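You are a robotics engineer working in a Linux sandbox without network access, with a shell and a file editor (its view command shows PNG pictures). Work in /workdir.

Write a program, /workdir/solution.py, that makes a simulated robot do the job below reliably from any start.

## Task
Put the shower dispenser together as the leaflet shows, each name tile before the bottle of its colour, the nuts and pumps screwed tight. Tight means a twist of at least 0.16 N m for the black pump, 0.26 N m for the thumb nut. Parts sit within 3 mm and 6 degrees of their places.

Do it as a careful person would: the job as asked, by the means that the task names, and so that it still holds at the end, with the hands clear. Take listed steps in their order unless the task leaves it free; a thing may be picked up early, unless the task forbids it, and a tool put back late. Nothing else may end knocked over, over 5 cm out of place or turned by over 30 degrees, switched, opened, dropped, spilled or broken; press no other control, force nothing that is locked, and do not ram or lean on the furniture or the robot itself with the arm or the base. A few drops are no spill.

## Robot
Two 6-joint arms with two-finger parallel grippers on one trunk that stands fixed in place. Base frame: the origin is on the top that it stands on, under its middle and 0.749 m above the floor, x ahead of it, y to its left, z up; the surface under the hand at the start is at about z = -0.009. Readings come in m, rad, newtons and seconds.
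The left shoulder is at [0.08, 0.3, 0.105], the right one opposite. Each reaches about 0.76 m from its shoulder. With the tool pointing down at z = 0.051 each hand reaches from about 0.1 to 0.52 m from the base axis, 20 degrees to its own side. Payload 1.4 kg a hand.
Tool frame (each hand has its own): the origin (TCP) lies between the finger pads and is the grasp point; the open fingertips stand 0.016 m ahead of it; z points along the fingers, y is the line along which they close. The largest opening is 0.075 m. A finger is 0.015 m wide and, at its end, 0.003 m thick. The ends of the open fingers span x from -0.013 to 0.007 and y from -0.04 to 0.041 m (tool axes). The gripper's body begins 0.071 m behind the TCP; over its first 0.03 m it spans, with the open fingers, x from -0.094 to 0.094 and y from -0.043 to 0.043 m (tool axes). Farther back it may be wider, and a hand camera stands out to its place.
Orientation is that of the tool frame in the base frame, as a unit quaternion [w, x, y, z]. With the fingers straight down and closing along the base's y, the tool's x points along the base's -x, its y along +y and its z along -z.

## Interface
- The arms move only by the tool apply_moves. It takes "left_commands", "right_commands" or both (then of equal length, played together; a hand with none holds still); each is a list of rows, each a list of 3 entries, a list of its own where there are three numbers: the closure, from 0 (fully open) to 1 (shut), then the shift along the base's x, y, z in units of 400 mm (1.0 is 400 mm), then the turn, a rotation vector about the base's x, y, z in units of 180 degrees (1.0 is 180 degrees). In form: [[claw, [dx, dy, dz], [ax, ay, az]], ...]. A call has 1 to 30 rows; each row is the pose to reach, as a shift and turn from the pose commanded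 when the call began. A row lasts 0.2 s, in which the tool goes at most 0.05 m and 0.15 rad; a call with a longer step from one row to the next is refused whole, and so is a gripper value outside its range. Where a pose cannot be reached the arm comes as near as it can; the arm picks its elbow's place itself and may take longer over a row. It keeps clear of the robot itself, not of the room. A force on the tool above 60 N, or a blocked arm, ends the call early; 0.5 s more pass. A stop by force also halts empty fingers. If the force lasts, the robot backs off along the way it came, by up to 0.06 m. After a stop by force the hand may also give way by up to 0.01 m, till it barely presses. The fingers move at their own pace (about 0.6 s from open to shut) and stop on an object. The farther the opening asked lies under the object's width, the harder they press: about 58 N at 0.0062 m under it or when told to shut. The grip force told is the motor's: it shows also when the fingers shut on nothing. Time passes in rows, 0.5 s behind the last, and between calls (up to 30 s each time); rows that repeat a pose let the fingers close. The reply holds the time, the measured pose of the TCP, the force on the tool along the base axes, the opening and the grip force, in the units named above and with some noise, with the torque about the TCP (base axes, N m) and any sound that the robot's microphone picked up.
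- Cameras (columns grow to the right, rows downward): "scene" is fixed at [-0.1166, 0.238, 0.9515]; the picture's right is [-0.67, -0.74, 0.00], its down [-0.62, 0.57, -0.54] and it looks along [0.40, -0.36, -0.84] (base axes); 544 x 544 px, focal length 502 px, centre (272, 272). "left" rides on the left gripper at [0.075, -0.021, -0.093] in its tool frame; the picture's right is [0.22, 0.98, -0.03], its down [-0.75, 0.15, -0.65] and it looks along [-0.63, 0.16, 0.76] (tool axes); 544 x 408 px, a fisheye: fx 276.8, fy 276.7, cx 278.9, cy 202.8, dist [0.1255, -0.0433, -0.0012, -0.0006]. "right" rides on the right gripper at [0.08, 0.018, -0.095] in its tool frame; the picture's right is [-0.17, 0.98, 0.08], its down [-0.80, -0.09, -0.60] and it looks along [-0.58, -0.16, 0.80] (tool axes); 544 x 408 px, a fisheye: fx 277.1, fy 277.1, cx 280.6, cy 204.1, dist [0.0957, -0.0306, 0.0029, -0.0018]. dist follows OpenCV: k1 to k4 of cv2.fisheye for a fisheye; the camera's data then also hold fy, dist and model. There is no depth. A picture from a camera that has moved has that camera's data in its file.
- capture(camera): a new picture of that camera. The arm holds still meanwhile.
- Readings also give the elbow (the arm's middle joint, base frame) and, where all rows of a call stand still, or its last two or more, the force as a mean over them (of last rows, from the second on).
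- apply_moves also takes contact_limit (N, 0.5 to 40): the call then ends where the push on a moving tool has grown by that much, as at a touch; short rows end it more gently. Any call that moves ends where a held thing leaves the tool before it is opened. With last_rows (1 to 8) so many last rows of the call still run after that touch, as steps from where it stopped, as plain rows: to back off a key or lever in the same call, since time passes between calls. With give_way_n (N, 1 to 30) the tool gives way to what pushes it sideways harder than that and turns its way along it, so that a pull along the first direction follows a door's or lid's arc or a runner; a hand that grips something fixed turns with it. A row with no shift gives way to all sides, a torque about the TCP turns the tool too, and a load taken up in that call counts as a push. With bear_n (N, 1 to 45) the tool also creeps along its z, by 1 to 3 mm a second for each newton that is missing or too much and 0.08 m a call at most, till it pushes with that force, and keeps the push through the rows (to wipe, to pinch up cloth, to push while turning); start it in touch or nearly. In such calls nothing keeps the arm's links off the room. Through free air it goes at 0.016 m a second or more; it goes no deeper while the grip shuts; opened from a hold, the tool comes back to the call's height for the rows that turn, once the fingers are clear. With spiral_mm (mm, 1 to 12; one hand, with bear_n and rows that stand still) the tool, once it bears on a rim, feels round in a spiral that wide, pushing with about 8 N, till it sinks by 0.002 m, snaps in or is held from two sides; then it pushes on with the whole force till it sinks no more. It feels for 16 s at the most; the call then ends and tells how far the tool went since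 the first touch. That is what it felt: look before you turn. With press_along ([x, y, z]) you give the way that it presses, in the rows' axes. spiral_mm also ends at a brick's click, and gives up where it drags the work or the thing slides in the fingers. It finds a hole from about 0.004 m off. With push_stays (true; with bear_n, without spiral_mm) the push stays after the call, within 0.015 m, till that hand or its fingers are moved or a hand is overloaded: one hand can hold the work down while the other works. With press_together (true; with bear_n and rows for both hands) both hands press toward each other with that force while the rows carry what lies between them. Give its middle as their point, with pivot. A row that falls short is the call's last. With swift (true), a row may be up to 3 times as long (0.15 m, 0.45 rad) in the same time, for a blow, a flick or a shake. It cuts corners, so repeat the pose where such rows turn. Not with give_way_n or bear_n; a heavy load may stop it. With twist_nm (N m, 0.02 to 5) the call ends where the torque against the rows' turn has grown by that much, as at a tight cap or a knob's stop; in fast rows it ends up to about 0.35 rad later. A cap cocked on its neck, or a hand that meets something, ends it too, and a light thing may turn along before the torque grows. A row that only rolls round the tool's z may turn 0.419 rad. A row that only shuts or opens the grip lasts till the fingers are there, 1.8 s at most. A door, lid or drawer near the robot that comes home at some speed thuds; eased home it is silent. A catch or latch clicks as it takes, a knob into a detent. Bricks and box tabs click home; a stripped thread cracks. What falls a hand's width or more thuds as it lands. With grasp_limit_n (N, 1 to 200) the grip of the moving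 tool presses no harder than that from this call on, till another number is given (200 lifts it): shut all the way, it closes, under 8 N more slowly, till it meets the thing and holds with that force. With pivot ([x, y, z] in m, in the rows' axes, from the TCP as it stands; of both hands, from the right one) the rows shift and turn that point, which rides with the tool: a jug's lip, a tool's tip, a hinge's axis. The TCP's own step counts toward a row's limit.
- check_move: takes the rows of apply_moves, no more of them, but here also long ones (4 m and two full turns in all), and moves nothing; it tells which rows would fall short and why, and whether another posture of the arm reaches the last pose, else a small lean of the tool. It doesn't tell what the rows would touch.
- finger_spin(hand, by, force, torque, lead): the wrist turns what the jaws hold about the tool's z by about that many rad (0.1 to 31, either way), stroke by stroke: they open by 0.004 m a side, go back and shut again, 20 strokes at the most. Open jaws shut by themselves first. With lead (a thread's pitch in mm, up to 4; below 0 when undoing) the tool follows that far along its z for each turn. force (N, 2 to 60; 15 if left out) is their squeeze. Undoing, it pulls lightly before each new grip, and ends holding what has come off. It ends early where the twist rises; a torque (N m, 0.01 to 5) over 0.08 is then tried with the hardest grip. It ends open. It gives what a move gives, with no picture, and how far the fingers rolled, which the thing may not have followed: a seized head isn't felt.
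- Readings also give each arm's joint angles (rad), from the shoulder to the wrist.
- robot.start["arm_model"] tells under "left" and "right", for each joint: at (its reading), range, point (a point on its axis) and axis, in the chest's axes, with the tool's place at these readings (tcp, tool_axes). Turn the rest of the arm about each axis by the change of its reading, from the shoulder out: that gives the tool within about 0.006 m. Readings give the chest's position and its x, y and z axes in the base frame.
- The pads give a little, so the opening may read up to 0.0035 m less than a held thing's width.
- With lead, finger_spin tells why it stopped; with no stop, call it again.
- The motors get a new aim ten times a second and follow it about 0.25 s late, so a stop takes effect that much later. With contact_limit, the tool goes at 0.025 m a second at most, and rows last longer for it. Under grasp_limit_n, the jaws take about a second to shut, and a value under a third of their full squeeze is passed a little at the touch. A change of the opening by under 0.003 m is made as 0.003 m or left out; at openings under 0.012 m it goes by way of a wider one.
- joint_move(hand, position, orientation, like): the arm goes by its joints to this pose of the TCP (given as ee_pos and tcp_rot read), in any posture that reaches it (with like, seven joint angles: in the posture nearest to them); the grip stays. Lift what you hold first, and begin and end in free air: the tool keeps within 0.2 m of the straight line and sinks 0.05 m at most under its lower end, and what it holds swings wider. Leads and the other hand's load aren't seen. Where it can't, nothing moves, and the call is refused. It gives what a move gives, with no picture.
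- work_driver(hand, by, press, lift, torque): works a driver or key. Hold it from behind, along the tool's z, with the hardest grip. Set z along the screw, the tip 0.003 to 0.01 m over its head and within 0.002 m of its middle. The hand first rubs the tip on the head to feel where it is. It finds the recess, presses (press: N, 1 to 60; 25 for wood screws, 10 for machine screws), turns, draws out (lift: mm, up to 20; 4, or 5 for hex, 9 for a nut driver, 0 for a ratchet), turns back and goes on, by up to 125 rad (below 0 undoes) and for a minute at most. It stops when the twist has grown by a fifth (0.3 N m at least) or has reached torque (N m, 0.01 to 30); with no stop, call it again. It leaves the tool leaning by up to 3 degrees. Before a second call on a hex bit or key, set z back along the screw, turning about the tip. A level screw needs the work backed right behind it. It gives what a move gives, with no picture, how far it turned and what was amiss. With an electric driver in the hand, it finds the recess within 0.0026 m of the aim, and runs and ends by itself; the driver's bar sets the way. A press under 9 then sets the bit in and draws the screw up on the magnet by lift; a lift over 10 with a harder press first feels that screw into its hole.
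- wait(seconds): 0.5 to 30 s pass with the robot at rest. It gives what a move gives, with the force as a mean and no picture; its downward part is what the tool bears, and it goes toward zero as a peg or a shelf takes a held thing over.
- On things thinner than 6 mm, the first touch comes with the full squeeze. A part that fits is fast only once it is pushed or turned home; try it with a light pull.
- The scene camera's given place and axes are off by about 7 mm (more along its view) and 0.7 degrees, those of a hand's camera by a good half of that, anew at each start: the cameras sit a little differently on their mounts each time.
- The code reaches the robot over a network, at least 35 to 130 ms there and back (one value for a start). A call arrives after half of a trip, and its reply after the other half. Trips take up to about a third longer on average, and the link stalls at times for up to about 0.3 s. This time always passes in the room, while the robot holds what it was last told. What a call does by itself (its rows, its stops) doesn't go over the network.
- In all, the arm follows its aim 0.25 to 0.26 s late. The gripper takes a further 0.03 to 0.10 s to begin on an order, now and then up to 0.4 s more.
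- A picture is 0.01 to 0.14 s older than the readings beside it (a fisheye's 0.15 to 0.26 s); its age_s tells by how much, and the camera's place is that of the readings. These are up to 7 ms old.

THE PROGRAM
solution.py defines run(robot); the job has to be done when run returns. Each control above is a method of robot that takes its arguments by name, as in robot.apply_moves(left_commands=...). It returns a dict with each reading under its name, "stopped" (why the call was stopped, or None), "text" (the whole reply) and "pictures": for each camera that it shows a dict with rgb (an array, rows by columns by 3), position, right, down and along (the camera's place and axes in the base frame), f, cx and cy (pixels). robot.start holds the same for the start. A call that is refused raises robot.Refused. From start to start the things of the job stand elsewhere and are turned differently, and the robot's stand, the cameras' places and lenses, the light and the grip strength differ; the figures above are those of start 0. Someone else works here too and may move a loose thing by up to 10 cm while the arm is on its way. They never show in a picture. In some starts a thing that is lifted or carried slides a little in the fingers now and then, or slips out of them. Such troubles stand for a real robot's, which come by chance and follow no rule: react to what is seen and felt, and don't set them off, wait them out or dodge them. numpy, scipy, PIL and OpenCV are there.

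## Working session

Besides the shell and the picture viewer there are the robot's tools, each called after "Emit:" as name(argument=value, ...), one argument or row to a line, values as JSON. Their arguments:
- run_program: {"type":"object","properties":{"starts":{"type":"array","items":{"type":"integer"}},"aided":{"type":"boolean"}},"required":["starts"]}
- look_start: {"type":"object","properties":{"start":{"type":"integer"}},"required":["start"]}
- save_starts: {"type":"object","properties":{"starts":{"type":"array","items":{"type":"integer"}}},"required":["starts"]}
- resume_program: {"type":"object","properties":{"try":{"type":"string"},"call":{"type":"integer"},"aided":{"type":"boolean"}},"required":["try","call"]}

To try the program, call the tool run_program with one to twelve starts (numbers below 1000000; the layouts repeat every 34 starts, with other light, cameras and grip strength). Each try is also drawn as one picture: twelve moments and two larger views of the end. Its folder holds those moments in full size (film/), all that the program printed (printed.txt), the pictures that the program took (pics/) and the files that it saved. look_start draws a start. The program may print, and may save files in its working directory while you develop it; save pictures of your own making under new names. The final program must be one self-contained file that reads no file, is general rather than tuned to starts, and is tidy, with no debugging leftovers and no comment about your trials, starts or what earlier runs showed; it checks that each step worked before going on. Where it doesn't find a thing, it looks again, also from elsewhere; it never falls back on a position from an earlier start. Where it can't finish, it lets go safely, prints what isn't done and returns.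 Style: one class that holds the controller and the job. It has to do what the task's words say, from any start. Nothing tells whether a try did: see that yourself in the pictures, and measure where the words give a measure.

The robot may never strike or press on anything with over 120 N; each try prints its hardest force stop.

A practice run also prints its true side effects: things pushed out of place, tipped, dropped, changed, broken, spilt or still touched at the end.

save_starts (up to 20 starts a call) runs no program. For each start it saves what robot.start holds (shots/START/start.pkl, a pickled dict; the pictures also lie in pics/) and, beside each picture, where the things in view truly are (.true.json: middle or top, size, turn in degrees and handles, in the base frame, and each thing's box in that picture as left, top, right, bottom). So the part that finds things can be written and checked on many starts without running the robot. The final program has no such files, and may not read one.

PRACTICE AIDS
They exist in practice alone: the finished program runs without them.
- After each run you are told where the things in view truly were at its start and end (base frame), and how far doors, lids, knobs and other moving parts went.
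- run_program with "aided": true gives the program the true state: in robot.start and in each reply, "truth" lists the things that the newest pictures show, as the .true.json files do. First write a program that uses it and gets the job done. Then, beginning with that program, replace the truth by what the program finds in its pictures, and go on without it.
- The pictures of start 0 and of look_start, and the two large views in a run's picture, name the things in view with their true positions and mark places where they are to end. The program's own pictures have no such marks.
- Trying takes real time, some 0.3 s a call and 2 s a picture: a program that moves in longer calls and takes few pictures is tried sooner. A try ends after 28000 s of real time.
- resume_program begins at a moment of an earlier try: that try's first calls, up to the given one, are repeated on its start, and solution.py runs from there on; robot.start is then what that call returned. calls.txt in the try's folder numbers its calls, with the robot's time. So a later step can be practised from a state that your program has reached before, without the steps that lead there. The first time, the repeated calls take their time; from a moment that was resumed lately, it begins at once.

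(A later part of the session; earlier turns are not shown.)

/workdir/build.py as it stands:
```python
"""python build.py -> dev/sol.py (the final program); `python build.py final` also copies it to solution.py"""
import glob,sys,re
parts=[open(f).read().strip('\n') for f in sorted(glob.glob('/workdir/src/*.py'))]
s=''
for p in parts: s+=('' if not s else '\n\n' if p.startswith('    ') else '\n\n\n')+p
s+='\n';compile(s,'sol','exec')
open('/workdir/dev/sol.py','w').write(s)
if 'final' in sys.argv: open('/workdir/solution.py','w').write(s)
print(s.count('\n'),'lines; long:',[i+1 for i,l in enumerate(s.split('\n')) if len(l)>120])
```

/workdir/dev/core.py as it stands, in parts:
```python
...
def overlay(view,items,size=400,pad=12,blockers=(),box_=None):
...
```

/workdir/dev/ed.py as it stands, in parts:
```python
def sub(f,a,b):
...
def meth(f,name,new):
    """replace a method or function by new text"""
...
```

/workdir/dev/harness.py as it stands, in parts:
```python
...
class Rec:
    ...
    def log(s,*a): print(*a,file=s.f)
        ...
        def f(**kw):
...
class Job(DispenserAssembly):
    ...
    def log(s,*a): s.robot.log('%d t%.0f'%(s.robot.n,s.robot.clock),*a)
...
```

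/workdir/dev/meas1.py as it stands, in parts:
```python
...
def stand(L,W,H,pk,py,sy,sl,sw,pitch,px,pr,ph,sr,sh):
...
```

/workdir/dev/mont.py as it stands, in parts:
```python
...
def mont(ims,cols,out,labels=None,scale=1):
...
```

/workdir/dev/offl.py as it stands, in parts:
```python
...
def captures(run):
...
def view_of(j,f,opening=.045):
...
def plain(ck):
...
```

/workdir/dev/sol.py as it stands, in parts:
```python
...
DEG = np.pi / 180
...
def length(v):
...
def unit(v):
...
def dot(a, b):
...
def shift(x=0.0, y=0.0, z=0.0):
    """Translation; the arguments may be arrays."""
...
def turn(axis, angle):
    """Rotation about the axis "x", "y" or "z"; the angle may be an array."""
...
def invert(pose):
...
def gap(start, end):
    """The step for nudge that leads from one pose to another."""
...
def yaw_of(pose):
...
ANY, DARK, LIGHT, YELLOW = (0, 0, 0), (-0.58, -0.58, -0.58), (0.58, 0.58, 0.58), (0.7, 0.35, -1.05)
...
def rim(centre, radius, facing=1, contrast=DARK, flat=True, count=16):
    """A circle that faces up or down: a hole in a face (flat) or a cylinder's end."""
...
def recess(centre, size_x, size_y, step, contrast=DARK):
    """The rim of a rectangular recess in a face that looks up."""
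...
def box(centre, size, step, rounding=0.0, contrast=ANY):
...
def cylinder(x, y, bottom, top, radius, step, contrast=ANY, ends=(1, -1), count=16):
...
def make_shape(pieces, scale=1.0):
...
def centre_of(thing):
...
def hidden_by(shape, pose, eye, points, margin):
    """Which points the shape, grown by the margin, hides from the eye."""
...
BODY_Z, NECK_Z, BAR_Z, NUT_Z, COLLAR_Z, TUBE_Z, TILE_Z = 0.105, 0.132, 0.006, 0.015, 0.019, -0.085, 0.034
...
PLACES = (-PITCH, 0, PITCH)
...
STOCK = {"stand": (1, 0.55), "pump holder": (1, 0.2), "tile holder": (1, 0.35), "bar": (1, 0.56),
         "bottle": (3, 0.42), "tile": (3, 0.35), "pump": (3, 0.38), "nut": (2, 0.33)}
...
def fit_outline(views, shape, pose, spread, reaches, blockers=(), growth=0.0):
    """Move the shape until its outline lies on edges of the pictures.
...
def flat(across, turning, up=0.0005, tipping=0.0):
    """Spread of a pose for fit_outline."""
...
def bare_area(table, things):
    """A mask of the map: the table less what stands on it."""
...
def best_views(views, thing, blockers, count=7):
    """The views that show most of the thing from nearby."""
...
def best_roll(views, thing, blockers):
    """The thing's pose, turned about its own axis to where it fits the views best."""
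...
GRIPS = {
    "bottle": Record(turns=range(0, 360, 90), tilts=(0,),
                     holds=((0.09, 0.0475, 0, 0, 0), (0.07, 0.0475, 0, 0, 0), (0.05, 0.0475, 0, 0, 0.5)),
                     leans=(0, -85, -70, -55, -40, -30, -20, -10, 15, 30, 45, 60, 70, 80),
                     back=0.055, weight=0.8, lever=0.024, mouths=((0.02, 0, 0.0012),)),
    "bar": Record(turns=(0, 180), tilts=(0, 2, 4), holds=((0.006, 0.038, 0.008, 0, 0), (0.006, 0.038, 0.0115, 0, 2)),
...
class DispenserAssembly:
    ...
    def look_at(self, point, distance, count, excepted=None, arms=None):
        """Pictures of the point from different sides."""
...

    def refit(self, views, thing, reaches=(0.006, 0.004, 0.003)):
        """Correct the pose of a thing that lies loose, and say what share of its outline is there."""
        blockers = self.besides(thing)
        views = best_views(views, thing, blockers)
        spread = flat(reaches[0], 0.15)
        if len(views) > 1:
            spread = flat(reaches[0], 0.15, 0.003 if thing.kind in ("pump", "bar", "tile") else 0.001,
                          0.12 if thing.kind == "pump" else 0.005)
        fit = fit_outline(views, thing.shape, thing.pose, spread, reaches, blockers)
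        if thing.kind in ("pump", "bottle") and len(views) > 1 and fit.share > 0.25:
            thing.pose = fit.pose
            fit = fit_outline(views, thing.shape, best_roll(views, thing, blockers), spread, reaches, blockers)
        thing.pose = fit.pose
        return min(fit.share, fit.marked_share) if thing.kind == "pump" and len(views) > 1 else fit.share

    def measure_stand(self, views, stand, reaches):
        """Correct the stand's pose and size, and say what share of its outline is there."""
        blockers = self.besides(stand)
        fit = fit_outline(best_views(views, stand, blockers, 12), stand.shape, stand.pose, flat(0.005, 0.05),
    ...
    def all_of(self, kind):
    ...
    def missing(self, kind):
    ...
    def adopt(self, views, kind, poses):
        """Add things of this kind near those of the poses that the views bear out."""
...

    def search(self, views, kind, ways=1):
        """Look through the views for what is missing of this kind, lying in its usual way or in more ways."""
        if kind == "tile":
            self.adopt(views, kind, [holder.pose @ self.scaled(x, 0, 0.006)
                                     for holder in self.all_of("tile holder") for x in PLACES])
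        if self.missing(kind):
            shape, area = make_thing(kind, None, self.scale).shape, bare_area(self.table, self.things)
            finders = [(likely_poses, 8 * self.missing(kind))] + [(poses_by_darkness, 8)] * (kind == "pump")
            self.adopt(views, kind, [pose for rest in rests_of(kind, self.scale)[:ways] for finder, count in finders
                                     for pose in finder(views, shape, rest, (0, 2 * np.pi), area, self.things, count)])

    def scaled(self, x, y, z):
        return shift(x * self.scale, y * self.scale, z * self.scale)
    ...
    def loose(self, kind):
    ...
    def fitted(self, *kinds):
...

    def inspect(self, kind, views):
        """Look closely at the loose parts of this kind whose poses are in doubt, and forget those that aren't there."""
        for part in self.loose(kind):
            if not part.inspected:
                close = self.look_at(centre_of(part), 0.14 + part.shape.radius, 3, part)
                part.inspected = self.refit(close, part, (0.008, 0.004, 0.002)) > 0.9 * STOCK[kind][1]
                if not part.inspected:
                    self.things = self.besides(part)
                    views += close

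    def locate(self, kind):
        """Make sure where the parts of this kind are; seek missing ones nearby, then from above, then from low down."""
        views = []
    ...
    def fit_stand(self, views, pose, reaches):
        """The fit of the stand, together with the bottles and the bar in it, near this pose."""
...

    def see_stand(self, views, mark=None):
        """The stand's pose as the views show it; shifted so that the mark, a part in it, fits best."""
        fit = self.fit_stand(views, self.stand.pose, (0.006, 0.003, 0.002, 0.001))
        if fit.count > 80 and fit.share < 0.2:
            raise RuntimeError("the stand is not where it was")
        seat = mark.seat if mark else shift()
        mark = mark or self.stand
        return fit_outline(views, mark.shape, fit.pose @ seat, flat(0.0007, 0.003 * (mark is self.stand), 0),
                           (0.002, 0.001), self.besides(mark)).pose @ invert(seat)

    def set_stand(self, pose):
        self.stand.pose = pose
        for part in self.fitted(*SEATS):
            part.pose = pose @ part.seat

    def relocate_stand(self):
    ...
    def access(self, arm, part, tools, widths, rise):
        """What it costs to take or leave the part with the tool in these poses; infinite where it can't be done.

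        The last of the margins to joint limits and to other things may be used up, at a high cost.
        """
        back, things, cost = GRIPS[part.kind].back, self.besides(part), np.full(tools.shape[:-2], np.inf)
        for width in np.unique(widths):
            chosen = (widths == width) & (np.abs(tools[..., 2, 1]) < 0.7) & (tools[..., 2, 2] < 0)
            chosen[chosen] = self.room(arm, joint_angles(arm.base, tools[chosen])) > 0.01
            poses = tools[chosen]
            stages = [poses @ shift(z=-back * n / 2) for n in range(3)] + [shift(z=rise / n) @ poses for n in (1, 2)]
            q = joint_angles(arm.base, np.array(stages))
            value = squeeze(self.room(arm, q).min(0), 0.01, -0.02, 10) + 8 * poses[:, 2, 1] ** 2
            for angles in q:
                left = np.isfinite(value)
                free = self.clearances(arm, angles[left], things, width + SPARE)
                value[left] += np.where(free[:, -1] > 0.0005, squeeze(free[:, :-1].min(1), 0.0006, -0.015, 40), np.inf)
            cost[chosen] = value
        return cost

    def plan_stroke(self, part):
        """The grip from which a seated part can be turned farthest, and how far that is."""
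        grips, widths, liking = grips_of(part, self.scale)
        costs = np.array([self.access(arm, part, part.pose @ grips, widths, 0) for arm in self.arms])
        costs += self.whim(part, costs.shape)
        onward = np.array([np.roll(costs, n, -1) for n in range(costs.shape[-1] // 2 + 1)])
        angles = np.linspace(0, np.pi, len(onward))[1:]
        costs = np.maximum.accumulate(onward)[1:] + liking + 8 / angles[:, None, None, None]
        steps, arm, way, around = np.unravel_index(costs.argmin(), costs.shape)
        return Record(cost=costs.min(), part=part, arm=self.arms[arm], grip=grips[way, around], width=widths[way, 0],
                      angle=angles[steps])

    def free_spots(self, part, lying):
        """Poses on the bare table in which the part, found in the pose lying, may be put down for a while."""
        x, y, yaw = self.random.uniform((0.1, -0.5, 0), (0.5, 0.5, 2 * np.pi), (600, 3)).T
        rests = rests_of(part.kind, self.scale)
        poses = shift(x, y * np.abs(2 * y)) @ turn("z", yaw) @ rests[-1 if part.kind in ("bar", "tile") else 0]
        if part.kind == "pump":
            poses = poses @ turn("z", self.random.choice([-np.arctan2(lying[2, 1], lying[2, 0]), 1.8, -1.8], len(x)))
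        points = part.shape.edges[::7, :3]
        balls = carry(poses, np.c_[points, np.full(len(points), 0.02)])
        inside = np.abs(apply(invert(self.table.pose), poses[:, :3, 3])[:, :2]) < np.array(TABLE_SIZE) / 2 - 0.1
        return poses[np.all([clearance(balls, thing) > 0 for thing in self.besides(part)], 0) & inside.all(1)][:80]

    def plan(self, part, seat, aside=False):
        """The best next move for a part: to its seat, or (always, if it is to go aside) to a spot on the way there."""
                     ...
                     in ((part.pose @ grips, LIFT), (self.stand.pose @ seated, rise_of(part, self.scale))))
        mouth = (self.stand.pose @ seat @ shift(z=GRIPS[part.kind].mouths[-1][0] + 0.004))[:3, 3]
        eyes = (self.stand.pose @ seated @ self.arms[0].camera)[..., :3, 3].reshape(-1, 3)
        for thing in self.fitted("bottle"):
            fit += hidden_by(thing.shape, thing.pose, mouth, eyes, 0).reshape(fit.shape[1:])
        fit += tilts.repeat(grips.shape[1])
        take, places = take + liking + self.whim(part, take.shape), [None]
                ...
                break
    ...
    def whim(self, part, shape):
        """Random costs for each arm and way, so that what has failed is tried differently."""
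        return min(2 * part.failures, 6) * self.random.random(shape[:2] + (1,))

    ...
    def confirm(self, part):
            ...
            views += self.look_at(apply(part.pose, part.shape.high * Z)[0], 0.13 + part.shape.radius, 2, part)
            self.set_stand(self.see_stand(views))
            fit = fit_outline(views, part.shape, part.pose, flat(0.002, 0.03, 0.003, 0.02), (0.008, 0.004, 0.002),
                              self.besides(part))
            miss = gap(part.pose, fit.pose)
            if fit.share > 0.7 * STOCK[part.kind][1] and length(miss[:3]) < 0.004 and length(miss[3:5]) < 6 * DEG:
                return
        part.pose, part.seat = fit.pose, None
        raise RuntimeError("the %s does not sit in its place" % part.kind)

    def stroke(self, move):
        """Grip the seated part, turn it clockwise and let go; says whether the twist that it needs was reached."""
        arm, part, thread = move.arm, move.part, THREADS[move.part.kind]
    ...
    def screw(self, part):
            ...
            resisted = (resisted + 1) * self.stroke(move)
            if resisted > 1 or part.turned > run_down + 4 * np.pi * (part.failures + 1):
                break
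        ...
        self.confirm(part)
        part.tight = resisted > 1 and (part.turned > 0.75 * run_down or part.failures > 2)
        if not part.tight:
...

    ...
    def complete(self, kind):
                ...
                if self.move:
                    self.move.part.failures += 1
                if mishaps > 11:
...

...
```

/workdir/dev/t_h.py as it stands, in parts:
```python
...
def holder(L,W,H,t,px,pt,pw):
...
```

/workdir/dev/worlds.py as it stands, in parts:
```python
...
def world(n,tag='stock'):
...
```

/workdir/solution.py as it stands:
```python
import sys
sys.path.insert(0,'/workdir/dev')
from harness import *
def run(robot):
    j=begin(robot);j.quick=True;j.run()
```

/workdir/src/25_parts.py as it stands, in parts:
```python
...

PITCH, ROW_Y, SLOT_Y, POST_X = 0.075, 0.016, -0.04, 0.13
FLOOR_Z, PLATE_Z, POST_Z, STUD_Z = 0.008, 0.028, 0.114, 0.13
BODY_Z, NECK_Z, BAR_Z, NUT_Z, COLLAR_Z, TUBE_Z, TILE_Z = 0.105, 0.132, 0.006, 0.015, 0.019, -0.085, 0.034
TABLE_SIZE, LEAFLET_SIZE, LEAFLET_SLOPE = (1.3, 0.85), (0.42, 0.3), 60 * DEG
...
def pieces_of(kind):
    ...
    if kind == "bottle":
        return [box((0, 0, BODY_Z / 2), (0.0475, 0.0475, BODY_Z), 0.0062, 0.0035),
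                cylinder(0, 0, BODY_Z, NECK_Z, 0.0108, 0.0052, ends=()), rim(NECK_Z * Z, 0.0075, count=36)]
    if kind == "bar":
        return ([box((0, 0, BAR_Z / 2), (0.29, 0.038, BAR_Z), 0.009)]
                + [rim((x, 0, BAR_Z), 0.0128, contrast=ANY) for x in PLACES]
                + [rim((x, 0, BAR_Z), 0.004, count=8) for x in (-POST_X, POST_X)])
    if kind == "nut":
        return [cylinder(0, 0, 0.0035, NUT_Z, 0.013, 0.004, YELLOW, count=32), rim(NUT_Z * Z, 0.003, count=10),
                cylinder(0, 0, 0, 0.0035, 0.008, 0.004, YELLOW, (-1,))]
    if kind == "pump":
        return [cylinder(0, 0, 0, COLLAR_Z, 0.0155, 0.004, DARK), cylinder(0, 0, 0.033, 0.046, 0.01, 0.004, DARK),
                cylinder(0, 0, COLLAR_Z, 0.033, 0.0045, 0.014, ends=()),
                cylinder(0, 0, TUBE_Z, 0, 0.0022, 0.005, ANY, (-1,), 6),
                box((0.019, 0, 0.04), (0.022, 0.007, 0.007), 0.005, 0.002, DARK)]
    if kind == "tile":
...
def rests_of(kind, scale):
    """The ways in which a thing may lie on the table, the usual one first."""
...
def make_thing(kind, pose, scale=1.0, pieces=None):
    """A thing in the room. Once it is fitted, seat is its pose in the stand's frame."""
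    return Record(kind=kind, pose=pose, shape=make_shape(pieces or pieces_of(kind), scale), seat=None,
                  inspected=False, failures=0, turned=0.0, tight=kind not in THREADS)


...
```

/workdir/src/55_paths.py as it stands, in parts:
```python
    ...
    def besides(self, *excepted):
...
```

```bash
cd /workdir/dev && cat > t_dims.py <<'E'
from offl import *
import re
cases={k:[] for k in SEATS};cases['stand']=[]
for run in('034_start0','034_start16','034_start3','034_start4'):
    C=captures(run);CK=sorted(glob.glob('/workdir/runs/%s/ck_*'%run))
    for l in open('/workdir/runs/%s/log.txt'%run):
        m=re.match(r'(\d+) t\d+ SEATED \w+ (\w+)',l)
        if not m or m[1]=='820': continue
        ck=[c for c in CK if int(c.split('ck_')[1][:4])>=int(m[1]) and 'search' not in c][0];j,n,T=plain(ck.split('runs/')[1])
        V=[view_of(j,C[c],.062) for c in [c for c in sorted(C) if c<=int(m[1])][-2:]]
        S=j.fit_stand(V,j.stand.pose,(.006,.003,.002,.001)).pose;j.set_stand(S)
        s=max([t for t in T.values() if 'stand' in t['name']][0]['size'])/.3
        for p in j.fitted(m[2]): cases[m[2]].append((V,p.pose,j.scale,j.besides(p)))
        if m[2] in('bottle','tile'): cases['stand'].append((V,S,j.scale,j.besides(j.stand)))
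        if m[2]=='nut': p=j.fitted('bar')[0];cases['bar'].append((V,p.pose,j.scale,j.besides(p)))
    print(run,s,j.scale)
def tune(kind,make,best,steps,rounds=2):
    def score(**k):
        F=[fit_outline(V,make_shape(make(**k),s),pose,flat(.002,.05,.002,.01),(.003,.002,.001),B) for V,pose,s,B in cases[kind][:14]]
        return np.mean([f.share for f in F])
    print(kind,len(cases[kind]))
    for it in range(rounds):
        for k,d in steps.items():
            S=[score(**{**best,k:best[k]+d*i}) for i in range(-2,3)];best[k]+=d*(np.argmax(S)-2);print(k,round(best[k],5),np.round(S,3),flush=True)
    return make(**best)
def show(kind,pieces,n=12):
    ims=[]
    for V,pose,s,B in cases[kind][::max(1,len(cases[kind])*2//n)]:
        sh=make_shape(pieces,s);f=fit_outline(V,sh,pose,flat(.002,.05,.002,.01),(.003,.002,.001),B)
        ims+=[overlay(v,[(sh,f.pose)],450,blockers=B) for v in V]
    mont(ims[:n],4,'/workdir/v/a.jpg',['']*n,1)
if __name__=='__main__':
  P=tune('bottle',lambda w,h,ro,nr,nz,hr:[box((0,0,h/2),(w,w,h),.0062,ro),cylinder(0,0,h,nz,nr,.003,ends=(1,),count=24),rim(nz*Z,hr,count=36)],
     dict(w=.0475,h=.105,ro=.0035,nr=.0108,nz=.132,hr=.0075),dict(nr=.0002,hr=.00015,w=.0003,ro=.0007,h=.0007,nz=.0007));show('bottle',P)
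E
time python t_dims.py
```

```text
034_start0 1.08 1.0764962966261489
034_start16 0.9433333333333332 0.9402503989288421
034_start3 1.05 1.045793674392914
034_start4 1.0033333333333334 0.9982758526354722
bottle 18
nr 0.011 [0.701 0.726 0.743 0.748 0.734]
hr 0.00765 [0.705 0.729 0.748 0.757 0.756]
w 0.0478 [0.734 0.747 0.757 0.761 0.755]
ro 0.0035 [0.741 0.757 0.761 0.759 0.752]
h 0.1043 [0.759 0.764 0.761 0.749 0.745]
nz 0.132 [0.754 0.761 0.764 0.756 0.748]
nr 0.011 [0.741 0.757 0.764 0.738 0.715]
hr 0.00765 [0.735 0.754 0.764 0.761 0.749]
w 0.0478 [0.732 0.753 0.764 0.763 0.756]
ro 0.0035 [0.75  0.757 0.764 0.757 0.746]
h 0.1043 [0.731 0.759 0.764 0.761 0.749]
nz 0.132 [0.754 0.761 0.764 0.756 0.748]
real	0m16.533s
user	0m16.266s
sys	0m0.211s
```

View /workdir/v/a.jpg

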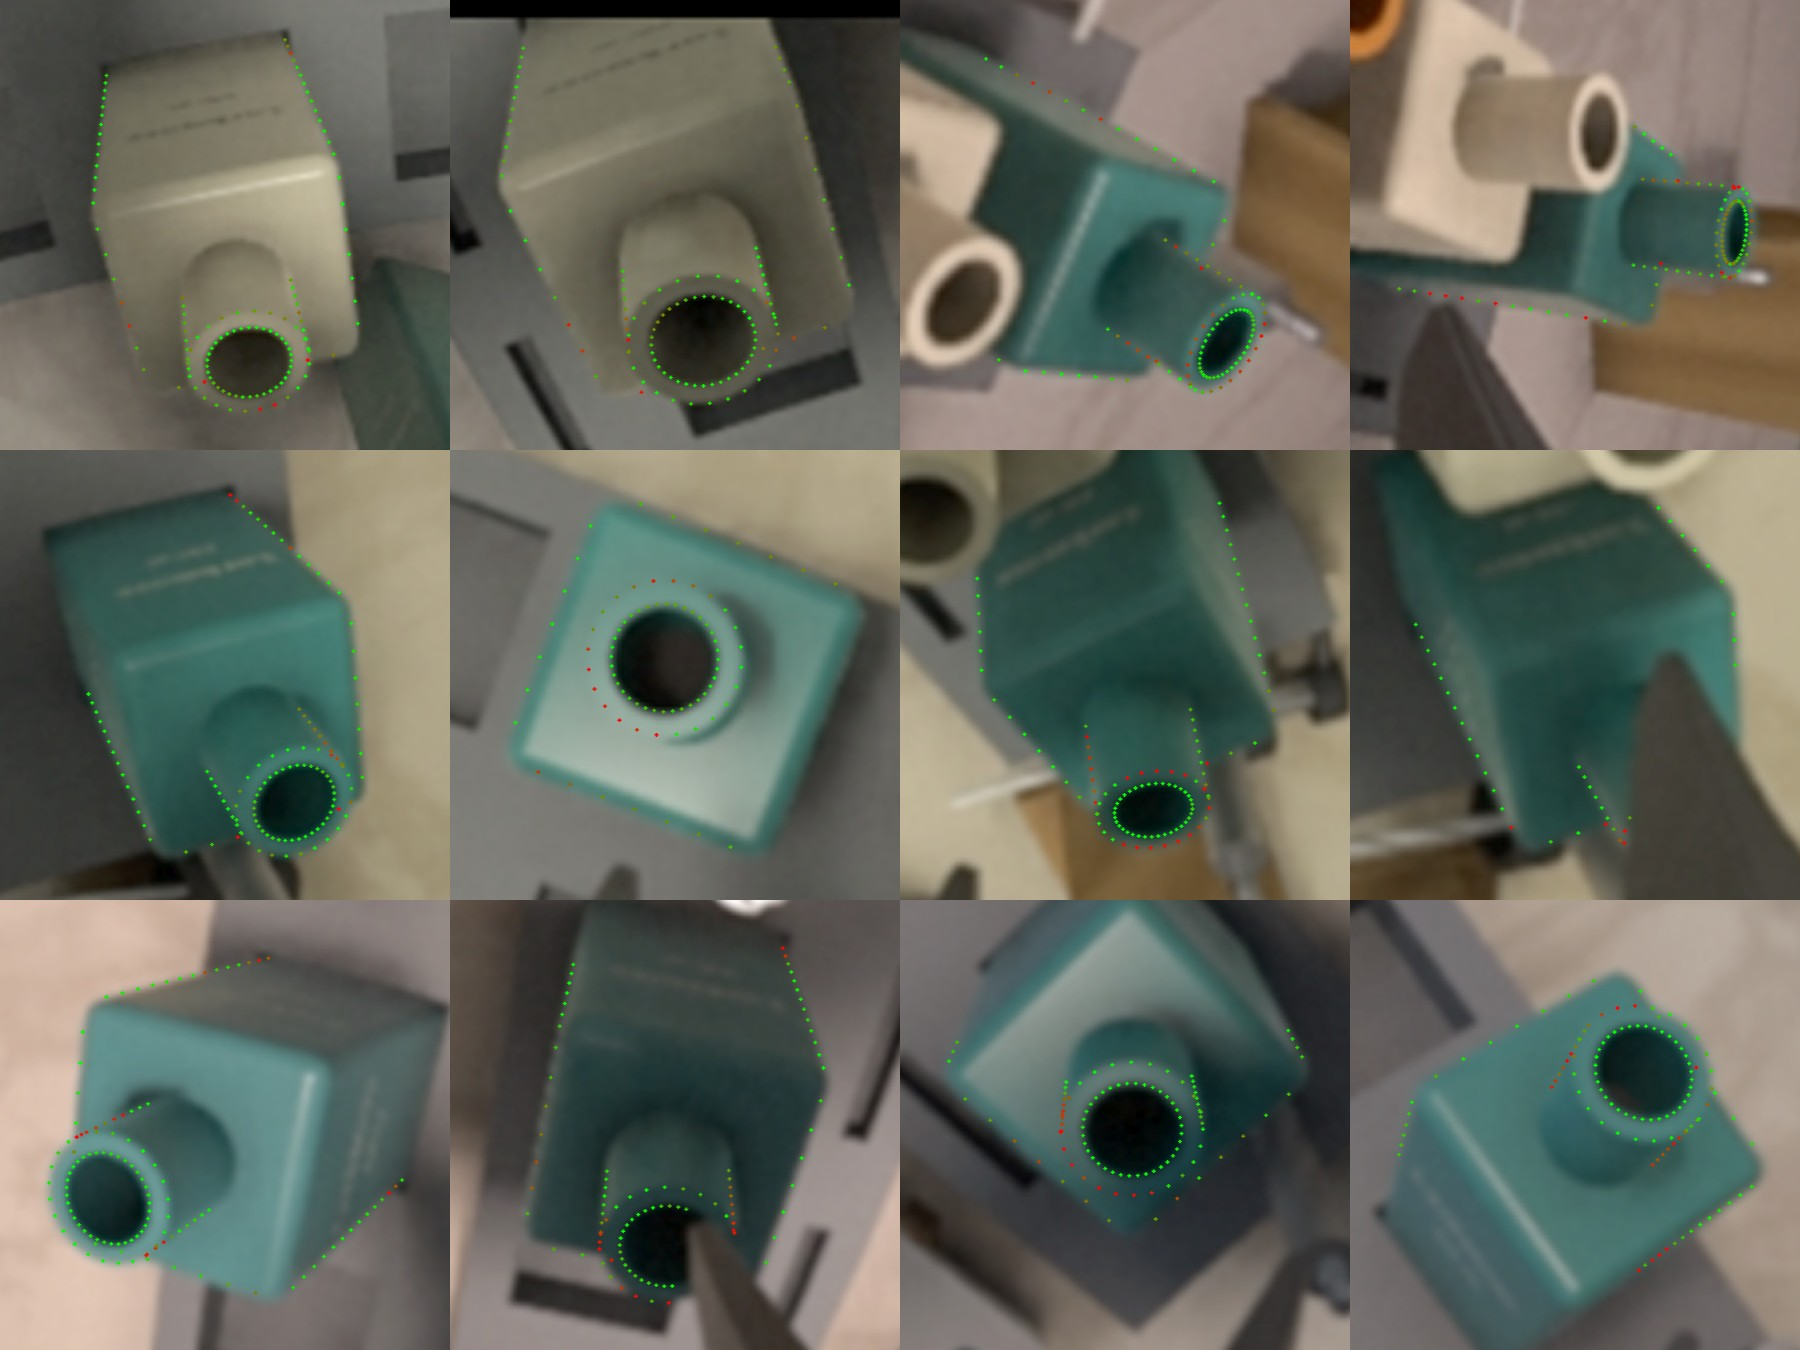

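```bash
cd /workdir/dev && cat > t_x.py <<'E'
from t_dims import *
def stand(L,W,pz,pitch,row,slot,pw,sw,sh,px,pr,postz,sr,studz):
    P=[box((0,0,pz/2),(L,W,pz),.009)]
    for x in(-pitch,0,pitch): P+=[recess((x,row,pz),pw,pw,.0085),recess((x,slot,pz),sw,sh,.004)]
    for x in(-px,px): P+=[cylinder(x,row,pz,postz,pr,.01,ends=(1,),count=10),cylinder(x,row,postz,studz,sr,.004,ends=(1,),count=8)]
    return P
tune('bar',lambda L,W,t,hr,sr,pitch,px:[box((0,0,t/2),(L,W,t),.006)]+[rim((x,0,t),hr,contrast=ANY) for x in(-pitch,0,pitch)]+[rim((x,0,t),sr,count=8) for x in(-px,px)],
  dict(L=.29,W=.038,t=.006,hr=.0128,sr=.004,pitch=.075,px=.13),dict(W=.0003,L=.0006,t=.0004,hr=.0003,sr=.0003,pitch=.0003,px=.0003))
tune('nut',lambda r,h,b,hr,br:[cylinder(0,0,b,h,r,.004,YELLOW,count=32),rim(h*Z,hr,count=10),cylinder(0,0,0,b,br,.004,YELLOW,(-1,))],dict(r=.013,h=.015,b=.0035,hr=.003,br=.008),dict(r=.00015,b=.0005,hr=.0002))
tune('tile',lambda w,t,h:[box((0,0,h/2),(w,t,h),.003)],dict(w=.046,t=.006,h=.034),dict(w=.0003,t=.0003))
cases['stand']=cases['stand'][::2]
P=tune('stand',stand,dict(L=.3,W=.11,pz=.028,pitch=.075,row=.016,slot=-.04,pw=.0497,sw=.0475,sh=.0074,px=.13,pr=.007,postz=.114,sr=.003,studz=.13),
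 dict(px=.0003,pitch=.0003,L=.0005,W=.0004,row=.0003,slot=.0003,pw=.0004,sw=.0004,sh=.0003,pr=.0002,sr=.0002,postz=.0008,studz=.0008,pz=.0005));show('stand',P)
E
time python t_x.py | awk '{a[NR]=$0} END{for(i=1;i<=NR;i++) print a[i]}' | cut -c1-60 | paste - - 
```

```text
034_start0 1.08 1.0764962966261489	034_start16 0.9433333333333332 0.9402503989288421
034_start3 1.05 1.045793674392914	034_start4 1.0033333333333334 0.9982758526354722
bar 6	W 0.0377 [0.72  0.722 0.711 0.698 0.691]
L 0.2888 [0.723 0.72  0.722 0.72  0.715]	t 0.0052 [0.723 0.718 0.723 0.714 0.706]
hr 0.0131 [0.712 0.717 0.723 0.725 0.713]	sr 0.004 [0.721 0.722 0.725 0.724 0.724]
pitch 0.0747 [0.721 0.726 0.725 0.722 0.722]	px 0.1303 [0.726 0.726 0.726 0.727 0.725]
W 0.0377 [0.711 0.717 0.727 0.719 0.708]	L 0.2888 [0.717 0.721 0.727 0.724 0.725]
t 0.0052 [0.714 0.722 0.727 0.722 0.721]	hr 0.0131 [0.718 0.722 0.727 0.708 0.686]
sr 0.004 [0.723 0.725 0.727 0.724 0.725]	pitch 0.0747 [0.714 0.722 0.727 0.724 0.722]
px 0.1303 [0.726 0.726 0.727 0.725 0.724]	nut 6
r 0.013 [0.596 0.6   0.61  0.601 0.576]	b 0.004 [0.565 0.589 0.61  0.613 0.611]
hr 0.0032 [0.587 0.6   0.613 0.622 0.618]	r 0.013 [0.595 0.615 0.622 0.618 0.602]
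b 0.004 [0.589 0.611 0.622 0.613 0.603]	hr 0.0032 [0.6   0.613 0.622 0.618 0.595]
tile 9	w 0.0466 [0.72  0.717 0.718 0.721 0.722]
t 0.006 [0.683 0.72  0.722 0.693 0.643]	w 0.0466 [0.718 0.721 0.722 0.716 0.71 ]
t 0.006 [0.683 0.72  0.722 0.693 0.643]	stand 8
px 0.1306 [0.744 0.748 0.749 0.749 0.75 ]	pitch 0.0753 [0.74  0.745 0.75  0.751 0.749]
L 0.301 [0.742 0.749 0.751 0.754 0.757]	W 0.1104 [0.739 0.75  0.757 0.757 0.752]
row 0.016 [0.747 0.754 0.757 0.757 0.751]	slot -0.0403 [0.755 0.764 0.757 0.741 0.72 ]
pw 0.0497 [0.754 0.76  0.764 0.761 0.757]	sw 0.0479 [0.757 0.761 0.764 0.765 0.761]
sh 0.0074 [0.746 0.758 0.765 0.761 0.754]	pr 0.007 [0.757 0.762 0.765 0.761 0.757]
sr 0.003 [0.763 0.764 0.765 0.762 0.757]	postz 0.1148 [0.754 0.76  0.765 0.766 0.766]
studz 0.1292 [0.766 0.767 0.766 0.762 0.758]	pz 0.028 [0.761 0.764 0.767 0.765 0.763]
px 0.1306 [0.758 0.765 0.767 0.765 0.765]	pitch 0.0753 [0.756 0.76  0.767 0.764 0.761]
L 0.302 [0.76  0.761 0.767 0.767 0.768]	W 0.1104 [0.749 0.758 0.768 0.765 0.757]
row 0.016 [0.762 0.766 0.768 0.763 0.754]	slot -0.0403 [0.743 0.76  0.768 0.759 0.742]
pw 0.0497 [0.758 0.763 0.768 0.765 0.76 ]	sw 0.0479 [0.765 0.767 0.768 0.767 0.763]
sh 0.0074 [0.749 0.761 0.768 0.762 0.755]	pr 0.007 [0.764 0.767 0.768 0.764 0.759]
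sr 0.003 [0.767 0.767 0.768 0.766 0.763]	postz 0.1156 [0.761 0.766 0.768 0.768 0.764]
studz 0.13 [0.763 0.765 0.768 0.769 0.766]	pz 0.0285 [0.761 0.766 0.769 0.769 0.767]
real	0m48.472s
user	0m48.171s
sys	0m0.241s
```

```bash
cd /workdir/dev && cat worlds.py; cat > t_x.py <<'E'
from worlds import *
R=[]
for n in range(34):
    j,T=world(n);T=list(T.values()) if isinstance(T,dict) else T
    s=np.mean([max(t['size'])/(.3 if 'stand' in t['name'] else .29) for t in T if 'stand' in t['name'] or 'locking' in t['name']]);R.append(100*(j.scale/s-1))
print(np.round(R,2),np.mean(R),np.std(R))
E
python t_x.py
```

```text
from harness import *
def path(n,tag='stock'):
    n={7:41}.get(n,n)
    F=sorted(glob.glob('/workdir/runs/0[23][129]_start%d/ck_*%s*'%(n,tag)));return F[-1] if F else None
def fresh(j):
    for a in j.arms:
        a.dead_band=DEAD_BAND;a.trail=[]
    fx=robot_fixtures(j.arms);T=[]
    for t in j.things:
        if t.kind=='robot': continue
        if t.kind in STOCK or t.kind=='bar rest': t.shape=make_thing(t.kind,None,j.scale).shape
        for k,v in vars(make_thing(t.kind,None)).items():
            if not hasattr(t,k): setattr(t,k,v)
        T.append(t)
    j.things=fx+T
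    return j
class Quiet:
    n=0;clock=0;T={}
    def log(s,*a): pass
def world(n,tag='stock'):
    j,_,T=pickle.load(open(path(n,tag),'rb'));j.__class__=DispenserAssembly;fresh(j)
    for a in j.arms: a.q=PARKED.copy();a.tool=tool_pose(a.base,a.q)
    return j,list(T.values())
if __name__=='__main__':
    for n in range(34):
        j,T=world(n);H=[t for t in T if 'pump holder' in t['name']][0];S=invert(shift(*H['centre'][:2],H['foot_top_z'][0])@turn('z',H['yaw']*DEG))
        print(n,'H%d'%H['tilt'],' '.join('(%.0f %.0f z%.0f-%.0f t%d)'%(*apply(S,np.array([t['centre']]))[0,:2]*1e3,*(np.array(t['foot_top_z'])-H['foot_top_z'][0])*1e3,t['tilt']) for t in T if 'black pump' in t['name']))
[-0.16 -0.15 -0.35 -0.16 -0.52  0.01 -0.22 -0.12 -0.37 -0.25 -0.24 -0.47 -0.07 -0.24 -0.08 -0.34 -0.29 -0.35 -0.29  0.04 -0.35 -0.14  0.09 -0.15 -0.17 -0.28 -0.12  0.14
 -0.28 -0.35  0.08  0.05 -0.01 -0.18] -0.18465088369783053 0.16045742967932694
```

```bash
cd /workdir/dev && cat > e.py <<'E'
from ed import *
sub('25_parts','''        return [box((0, 0, BODY_Z / 2), (0.0475, 0.0475, BODY_Z), 0.0062, 0.0035),
                cylinder(0, 0, BODY_Z, NECK_Z, 0.0108, 0.0052, ends=()), rim(NECK_Z * Z, 0.0075, count=36)]''','''        return [box((0, 0, BODY_Z / 2), (0.0477, 0.0477, BODY_Z), 0.0062, 0.0035),
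                cylinder(0, 0, BODY_Z, NECK_Z, 0.011, 0.003, ends=()), rim(NECK_Z * Z, 0.0077, count=36)]''')
sub('25_parts','= 0.105, 0.132, 0.006, 0.015, 0.019, -0.085, 0.034','= 0.1044, 0.132, 0.006, 0.015, 0.0185, -0.085, 0.034')
sub('25_parts','(0.29, 0.038, BAR_Z)','(0.2895, 0.0377, BAR_Z)')
sub('25_parts','0.0128, contrast=ANY','0.013, contrast=ANY')
sub('25_parts','= 0.075, 0.016, -0.04, 0.13','= 0.0751, 0.016, -0.0402, 0.1302')
sub('25_parts','''cylinder(0, 0, 0.0035, NUT_Z, 0.013, 0.004, YELLOW, count=32), rim(NUT_Z * Z, 0.003, count=10),
                cylinder(0, 0, 0, 0.0035,''','''cylinder(0, 0, 0.004, NUT_Z, 0.013, 0.004, YELLOW, count=32), rim(NUT_Z * Z, 0.0032, count=10),
                cylinder(0, 0, 0, 0.004,''')
sub('25_parts','''        return [cylinder(0, 0, 0, COLLAR_Z, 0.0155, 0.004, DARK), cylinder(0, 0, 0.033, 0.046, 0.01, 0.004, DARK),
                cylinder(0, 0, COLLAR_Z, 0.033, 0.0045, 0.014, ends=()),''','''        return [cylinder(0, 0, 0, COLLAR_Z, 0.0154, 0.004, DARK), cylinder(0, 0, 0.034, 0.045, 0.0103, 0.004, DARK),
                cylinder(0, 0, COLLAR_Z, 0.034, 0.0045, 0.014, ends=()),''')
sub('25_parts','box((0.019, 0, 0.04), (0.022, 0.007, 0.007), 0.005, 0.002, DARK)','box((0.019, 0, 0.0413), (0.022, 0.0057, 0.0057), 0.003, 0.0024, DARK)')
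meth('60_seeing','refit','''
    def refit(self, views, thing, reaches=(0.006, 0.004, 0.003)):
        """Correct the pose of a thing that lies loose, and say what share of its outline is there."""
        blockers = self.besides(thing)
        views = best_views(views, thing, blockers)
        spread = flat(reaches[0], 0.15)
        if len(views) > 1:
            spread = flat(reaches[0], 0.15, 0.003 if thing.kind in ("pump", "bar", "tile") else 0.001,
                          0.12 if thing.kind == "pump" else 0.005)
        fit = fit_outline(views, thing.shape, thing.pose, spread, reaches, blockers)
        if thing.kind in ("pump", "bottle") and len(views) > 1 and fit.share > 0.25:
            thing.pose = fit.pose
            fit = fit_outline(views, thing.shape, best_roll(views, thing, blockers), spread, reaches, blockers)
        thing.pose = fit.pose
        if thing.kind == "pump" and len(views) > 1:
            return min(fit.share, fit.marked_share)
        return max(fit.share, (fit.share + fit.marked_share) / 2 * (thing.kind == "bottle"))
''')
meth('60_seeing','inspect','''
    def inspect(self, kind, views):
        """Look closely at the loose parts of this kind whose poses are in doubt, and forget those that aren't there."""
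        for part in self.loose(kind):
            if not part.inspected:
                close = self.look_at(centre_of(part), 0.14 + part.shape.radius, 3, part)
                self.refit(close, part, (0.008, 0.005))
                part.inspected = self.refit(close, part, (0.005, 0.003, 0.002)) > STOCK[kind][1]
                if not part.inspected:
                    self.things = self.besides(part)
                    views += close
''')
meth('60_seeing','see_stand','''
    def see_stand(self, views, mark=None):
        """The stand's pose as the views show it; shifted across the view so that the mark, a part in it, fits best."""
        fit = self.fit_stand(views, self.stand.pose, (0.006, 0.003, 0.002, 0.001))
        if fit.count > 80 and fit.share < 0.2:
            raise RuntimeError("the stand is not where it was")
        seat, spread = shift(), flat(0.0007, 0.003, 0)
        if mark:
            way = unit(centre_of(mark) - views[0].pose[:3, 3])
            seat, spread = mark.seat, np.c_[[0.001 * unit(np.cross(Z, way)), 0.0003 * way[2] * way * [1, 1, 0]],
                                            np.zeros((2, 3))].T
        mark = mark or self.stand
        return fit_outline(views, mark.shape, fit.pose @ seat, spread, (0.002, 0.001),
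                           self.besides(mark)).pose @ invert(seat)
''')
sub('70_handling','''            self.set_stand(self.see_stand(views))
            fit = fit_outline(views, part.shape, part.pose, flat(0.002, 0.03, 0.003, 0.02), (0.008, 0.004, 0.002),
                              self.besides(part))
            miss = gap(part.pose, fit.pose)
            if fit.share > 0.7 * STOCK[part.kind][1] and length(miss[:3]) < 0.004 and length(miss[3:5]) < 6 * DEG:
                return
        part.pose, part.seat = fit.pose, None
''','''            self.set_stand(self.see_stand(views))
            fit = fit_outline(views, part.shape, part.pose, flat(0.002, 0.03, 0.003, 0.02), (0.008, 0.004, 0.002),
                              self.besides(part))
            miss, part.pose = gap(part.pose, fit.pose), fit.pose
            if fit.share > 0.7 * STOCK[part.kind][1] and length(miss[:3]) < 0.004 and length(miss[3:5]) < 6 * DEG:
                if part.kind == "pump":
                    nozzle = yaw_of(invert(self.stand.pose) @ best_roll(views, part, self.besides(part)))
                    part.seat = shift(*part.seat[:3, 3]) @ turn("z", nozzle)
                return self.set_stand(self.stand.pose)
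        part.seat = None
''')
# failure memory
sub('25_parts','failures=0,','failures=[],')
sub('65_planning','''            cost[chosen] = value
        return cost
''','''            cost[chosen] = value
        for failed_arm, tool in part.failures:
            unlike = (length(tools[..., :3, 3] - tool[:3, 3]) / 0.15) ** 2 + 3 * dot(*[(tools - tool)[..., :3]] * 2).sum(-1)
            cost += 4 * (failed_arm is arm) * np.exp(-unlike)
        return cost
'''.replace("(length(tools[..., :3, 3] - tool[:3, 3]) / 0.15) ** 2 + 3 * dot(*[(tools - tool)[..., :3]] * 2).sum(-1)","length(length((tools - tool) * [1.6, 1.6, 1.6, 6]))").replace("np.exp(-unlike)","np.exp(-unlike ** 2)"))
sub('65_planning','''        The last of the margins to joint limits and to other things may be used up, at a high cost.
''','''        The last of the margins to joint limits and to other things may be used up, at a high cost.
        Poses like those in which something has gone wrong with this part cost more.
''')
sub('65_planning','''        costs += self.whim(part, costs.shape)
''','''        costs += self.whim(part, costs.shape)
''')
sub('65_planning','min(2 * part.failures, 6)','min(len(part.failures), 6)')
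sub('70_handling','(part.failures + 1)','(len(part.failures) + 1)')
sub('70_handling','part.failures > 2','len(part.failures) > 2')
sub('80_job','self.move.part.failures += 1','self.move.part.failures.append((self.move.arm, self.move.arm.tool))')
sub('65_planning','''        mouth = (self.stand.pose @ seat @ shift(z=GRIPS[part.kind].mouths[-1][0] + 0.004))[:3, 3]
''','')
sub('65_planning','''        for thing in self.fitted("bottle"):
            fit += hidden_by(thing.shape, thing.pose, mouth, eyes, 0).reshape(fit.shape[1:])
''','''        for thing in self.fitted("bottle", "bar"):
            fit += 1.5 * hidden_by(thing.shape, thing.pose, (self.stand.pose @ seat)[:3, 3], eyes, 0).reshape(fit[0].shape)
'''.replace("fit += 1.5 * hidden_by(thing.shape, thing.pose, (self.stand.pose @ seat)[:3, 3], eyes, 0).reshape(fit[0].shape)","fit += 1.5 * hidden_by(thing.shape, thing.seat, seat[:3, 3], eyes, 0).reshape(fit.shape[1:])"))
sub('65_planning','eyes = (self.stand.pose @ seated @ self.arms[0].camera)','eyes = (seated @ self.arms[0].camera)')
sub('65_planning','''        rests = rests_of(part.kind, self.scale)
        poses = shift(x, y * np.abs(2 * y)) @ turn("z", yaw) @ rests[-1 if part.kind in ("bar", "tile") else 0]
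        if part.kind == "pump":
            poses = poses @ turn("z", self.random.choice([-np.arctan2(lying[2, 1], lying[2, 0]), 1.8, -1.8], len(x)))
''','''        rests = [shift(), shift(*-lying[:2, 3]) @ lying if lying[2, 2] < 0.5 and lying[2, 3] < 0.03 else shift()]
        if part.kind == "pump":
            rests = rests_of("pump", self.scale)[0] @ turn("z", [-np.arctan2(lying[2, 1], lying[2, 0]), 1.8, -1.8])
        poses = shift(x, y * np.abs(2 * y)) @ turn("z", yaw) @ self.random.choice(rests, len(x))
''')
meth('60_seeing','search','''
    def search(self, views, kind, ways=1):
        """Look through the views for what is missing of this kind, lying in its usual way or in more ways."""
        if self.missing(kind):
            shape, area = make_thing(kind, None, self.scale).shape, bare_area(self.table, self.things)
            finders = [(likely_poses, 8 * self.missing(kind))] + [(poses_by_darkness, 8)] * (kind == "pump")
            poses = [pose for rest in rests_of(kind, self.scale)[:ways] for finder, count in finders
                     for pose in finder(views, shape, rest, (0, 2 * np.pi), area, self.things, count)]
            poses += [holder.pose @ self.scaled(x, 0, 0.006) for holder in self.all_of(kind + " holder")
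                      for x in PLACES if kind == "tile"]
            self.adopt(views, kind, poses)
''') if 0 else None
E
python e.py; cd ..; python build.py; grep -h "tile" runs/0{29,33,34}_*/log.txt | grep refit | cut -c1-100; ls runs/031_start13/ runs/032_start41; ls dev
```

```text
1823 lines; long: []
1389 t2633 refit3 tile 0.63 [0.7 -0.9 -0.6 | -0.2 -0.1 -0.1] true off 3 tilt 0/0
1396 t2648 refit3 tile 0.58 [0.6 0.1 -0.2 | 0.2 0.1 0.1] true off 3 tilt 0/0
1403 t2667 refit3 tile 0.36 [1.0 2.1 -1.3 | 0.3 -0.0 -0.1] true off 2 tilt 0/0
1406 t2674 refit1 tile 0.40 [-2.0 0.6 -0.7 | -0.0 -0.0 1.7] true off 1 tilt 0/0
1504 t2821 refit1 tile 0.64 [-0.8 0.5 0.0 | 0.0 0.0 -0.7] true off 2 tilt 0/0
1544 t2898 refit1 tile 0.63 [-0.1 2.9 -0.1 | 0.0 0.0 -1.1] true off 2 tilt 0/0
1341 t2513 refit3 tile 0.69 [0.1 0.8 1.5 | 0.1 0.2 -0.6] true off 2 tilt 0/0
1347 t2525 refit3 tile 0.64 [0.2 0.5 0.0 | 0.1 -0.1 -0.1] true off 1 tilt 0/0
1353 t2540 refit3 tile 0.61 [0.6 0.5 -0.3 | 0.1 -0.1 -1.3] true off 3 tilt 0/0
1357 t2550 refit1 tile 0.83 [0.1 -1.8 -0.1 | 0.0 -0.0 -0.1] true off 1 tilt 0/0
1386 t2610 refit1 tile 0.59 [2.6 -0.3 0.5 | -0.0 -0.0 2.6] true off 2 tilt 0/0
1419 t2681 refit1 tile 0.62 [0.1 0.4 0.1 | -0.0 -0.0 0.1] true off 1 tilt 0/0
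1512 t2864 refit3 tile 0.27 [-1.2 0.7 2.3 | 0.0 -0.0 5.7] true off 219 tilt 90/0
1541 t2941 refit3 tile 0.35 [0.9 -2.0 -0.3 | -0.0 -0.1 0.3] true off 221 tilt 0/1
1544 t2946 refit1 tile 0.43 [-2.5 -3.0 0.2 | -0.0 -0.0 0.8] true off 220 tilt 0/1
1564 t2990 refit3 tile 0.32 [3.3 6.1 0.4 | -0.0 0.1 -2.2] true off 223 tilt 0/1
1567 t2996 refit1 tile 0.16 [10.6 3.9 0.1 | 0.0 0.0 10.7] true off 223 tilt 0/1
runs/031_start13/:
calls.txt
ck_0118_stock.pkl
ck_0118_stockz.pkl
ck_0118_views.pkl
film
film.png
log.txt
pics
printed.txt
solution.py

runs/032_start41:
calls.txt
ck_0113_stock.pkl
ck_0113_stockz.pkl
ck_0113_views.pkl
film
film.png
log.txt
pics
printed.txt
solution.py
__pycache__
a.txt
b.txt
ba1.py
ba2.py
ba3.py
ba4.py
cam.py
core.py
e.py
ed.py
ex.py
exp.py
fing.pkl
g1.py
g2.py
harness.py
kin.py
map.pkl
meas0.py
meas1.py
meas2.py
mont.py
offl.py
plot.py
prep.py
sol.py
sol_old.py
t_b12.py
t_ba5.py
t_ba6.py
t_cal.py
t_det.py
t_det2.py
t_det3.py
t_det4.py
t_det5.py
t_dims.py
t_fing.py
t_fing2.py
t_h.py
t_hold.py
t_leaf.py
t_map.py
t_map2.py
t_map3.py
t_nut.py
t_o.py
t_p3.py
t_plan.py
t_plan2.py
t_pulse.py
t_pulse2.py
t_pump.py
t_pump2.py
t_pump3.py
t_pump4.py
t_pumps.py
t_q.py
t_self.py
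t_settle.py
t_surv.py
t_surv2.py
t_tube.py
t_why.py
t_why2.py
t_x.py
worlds.py
```

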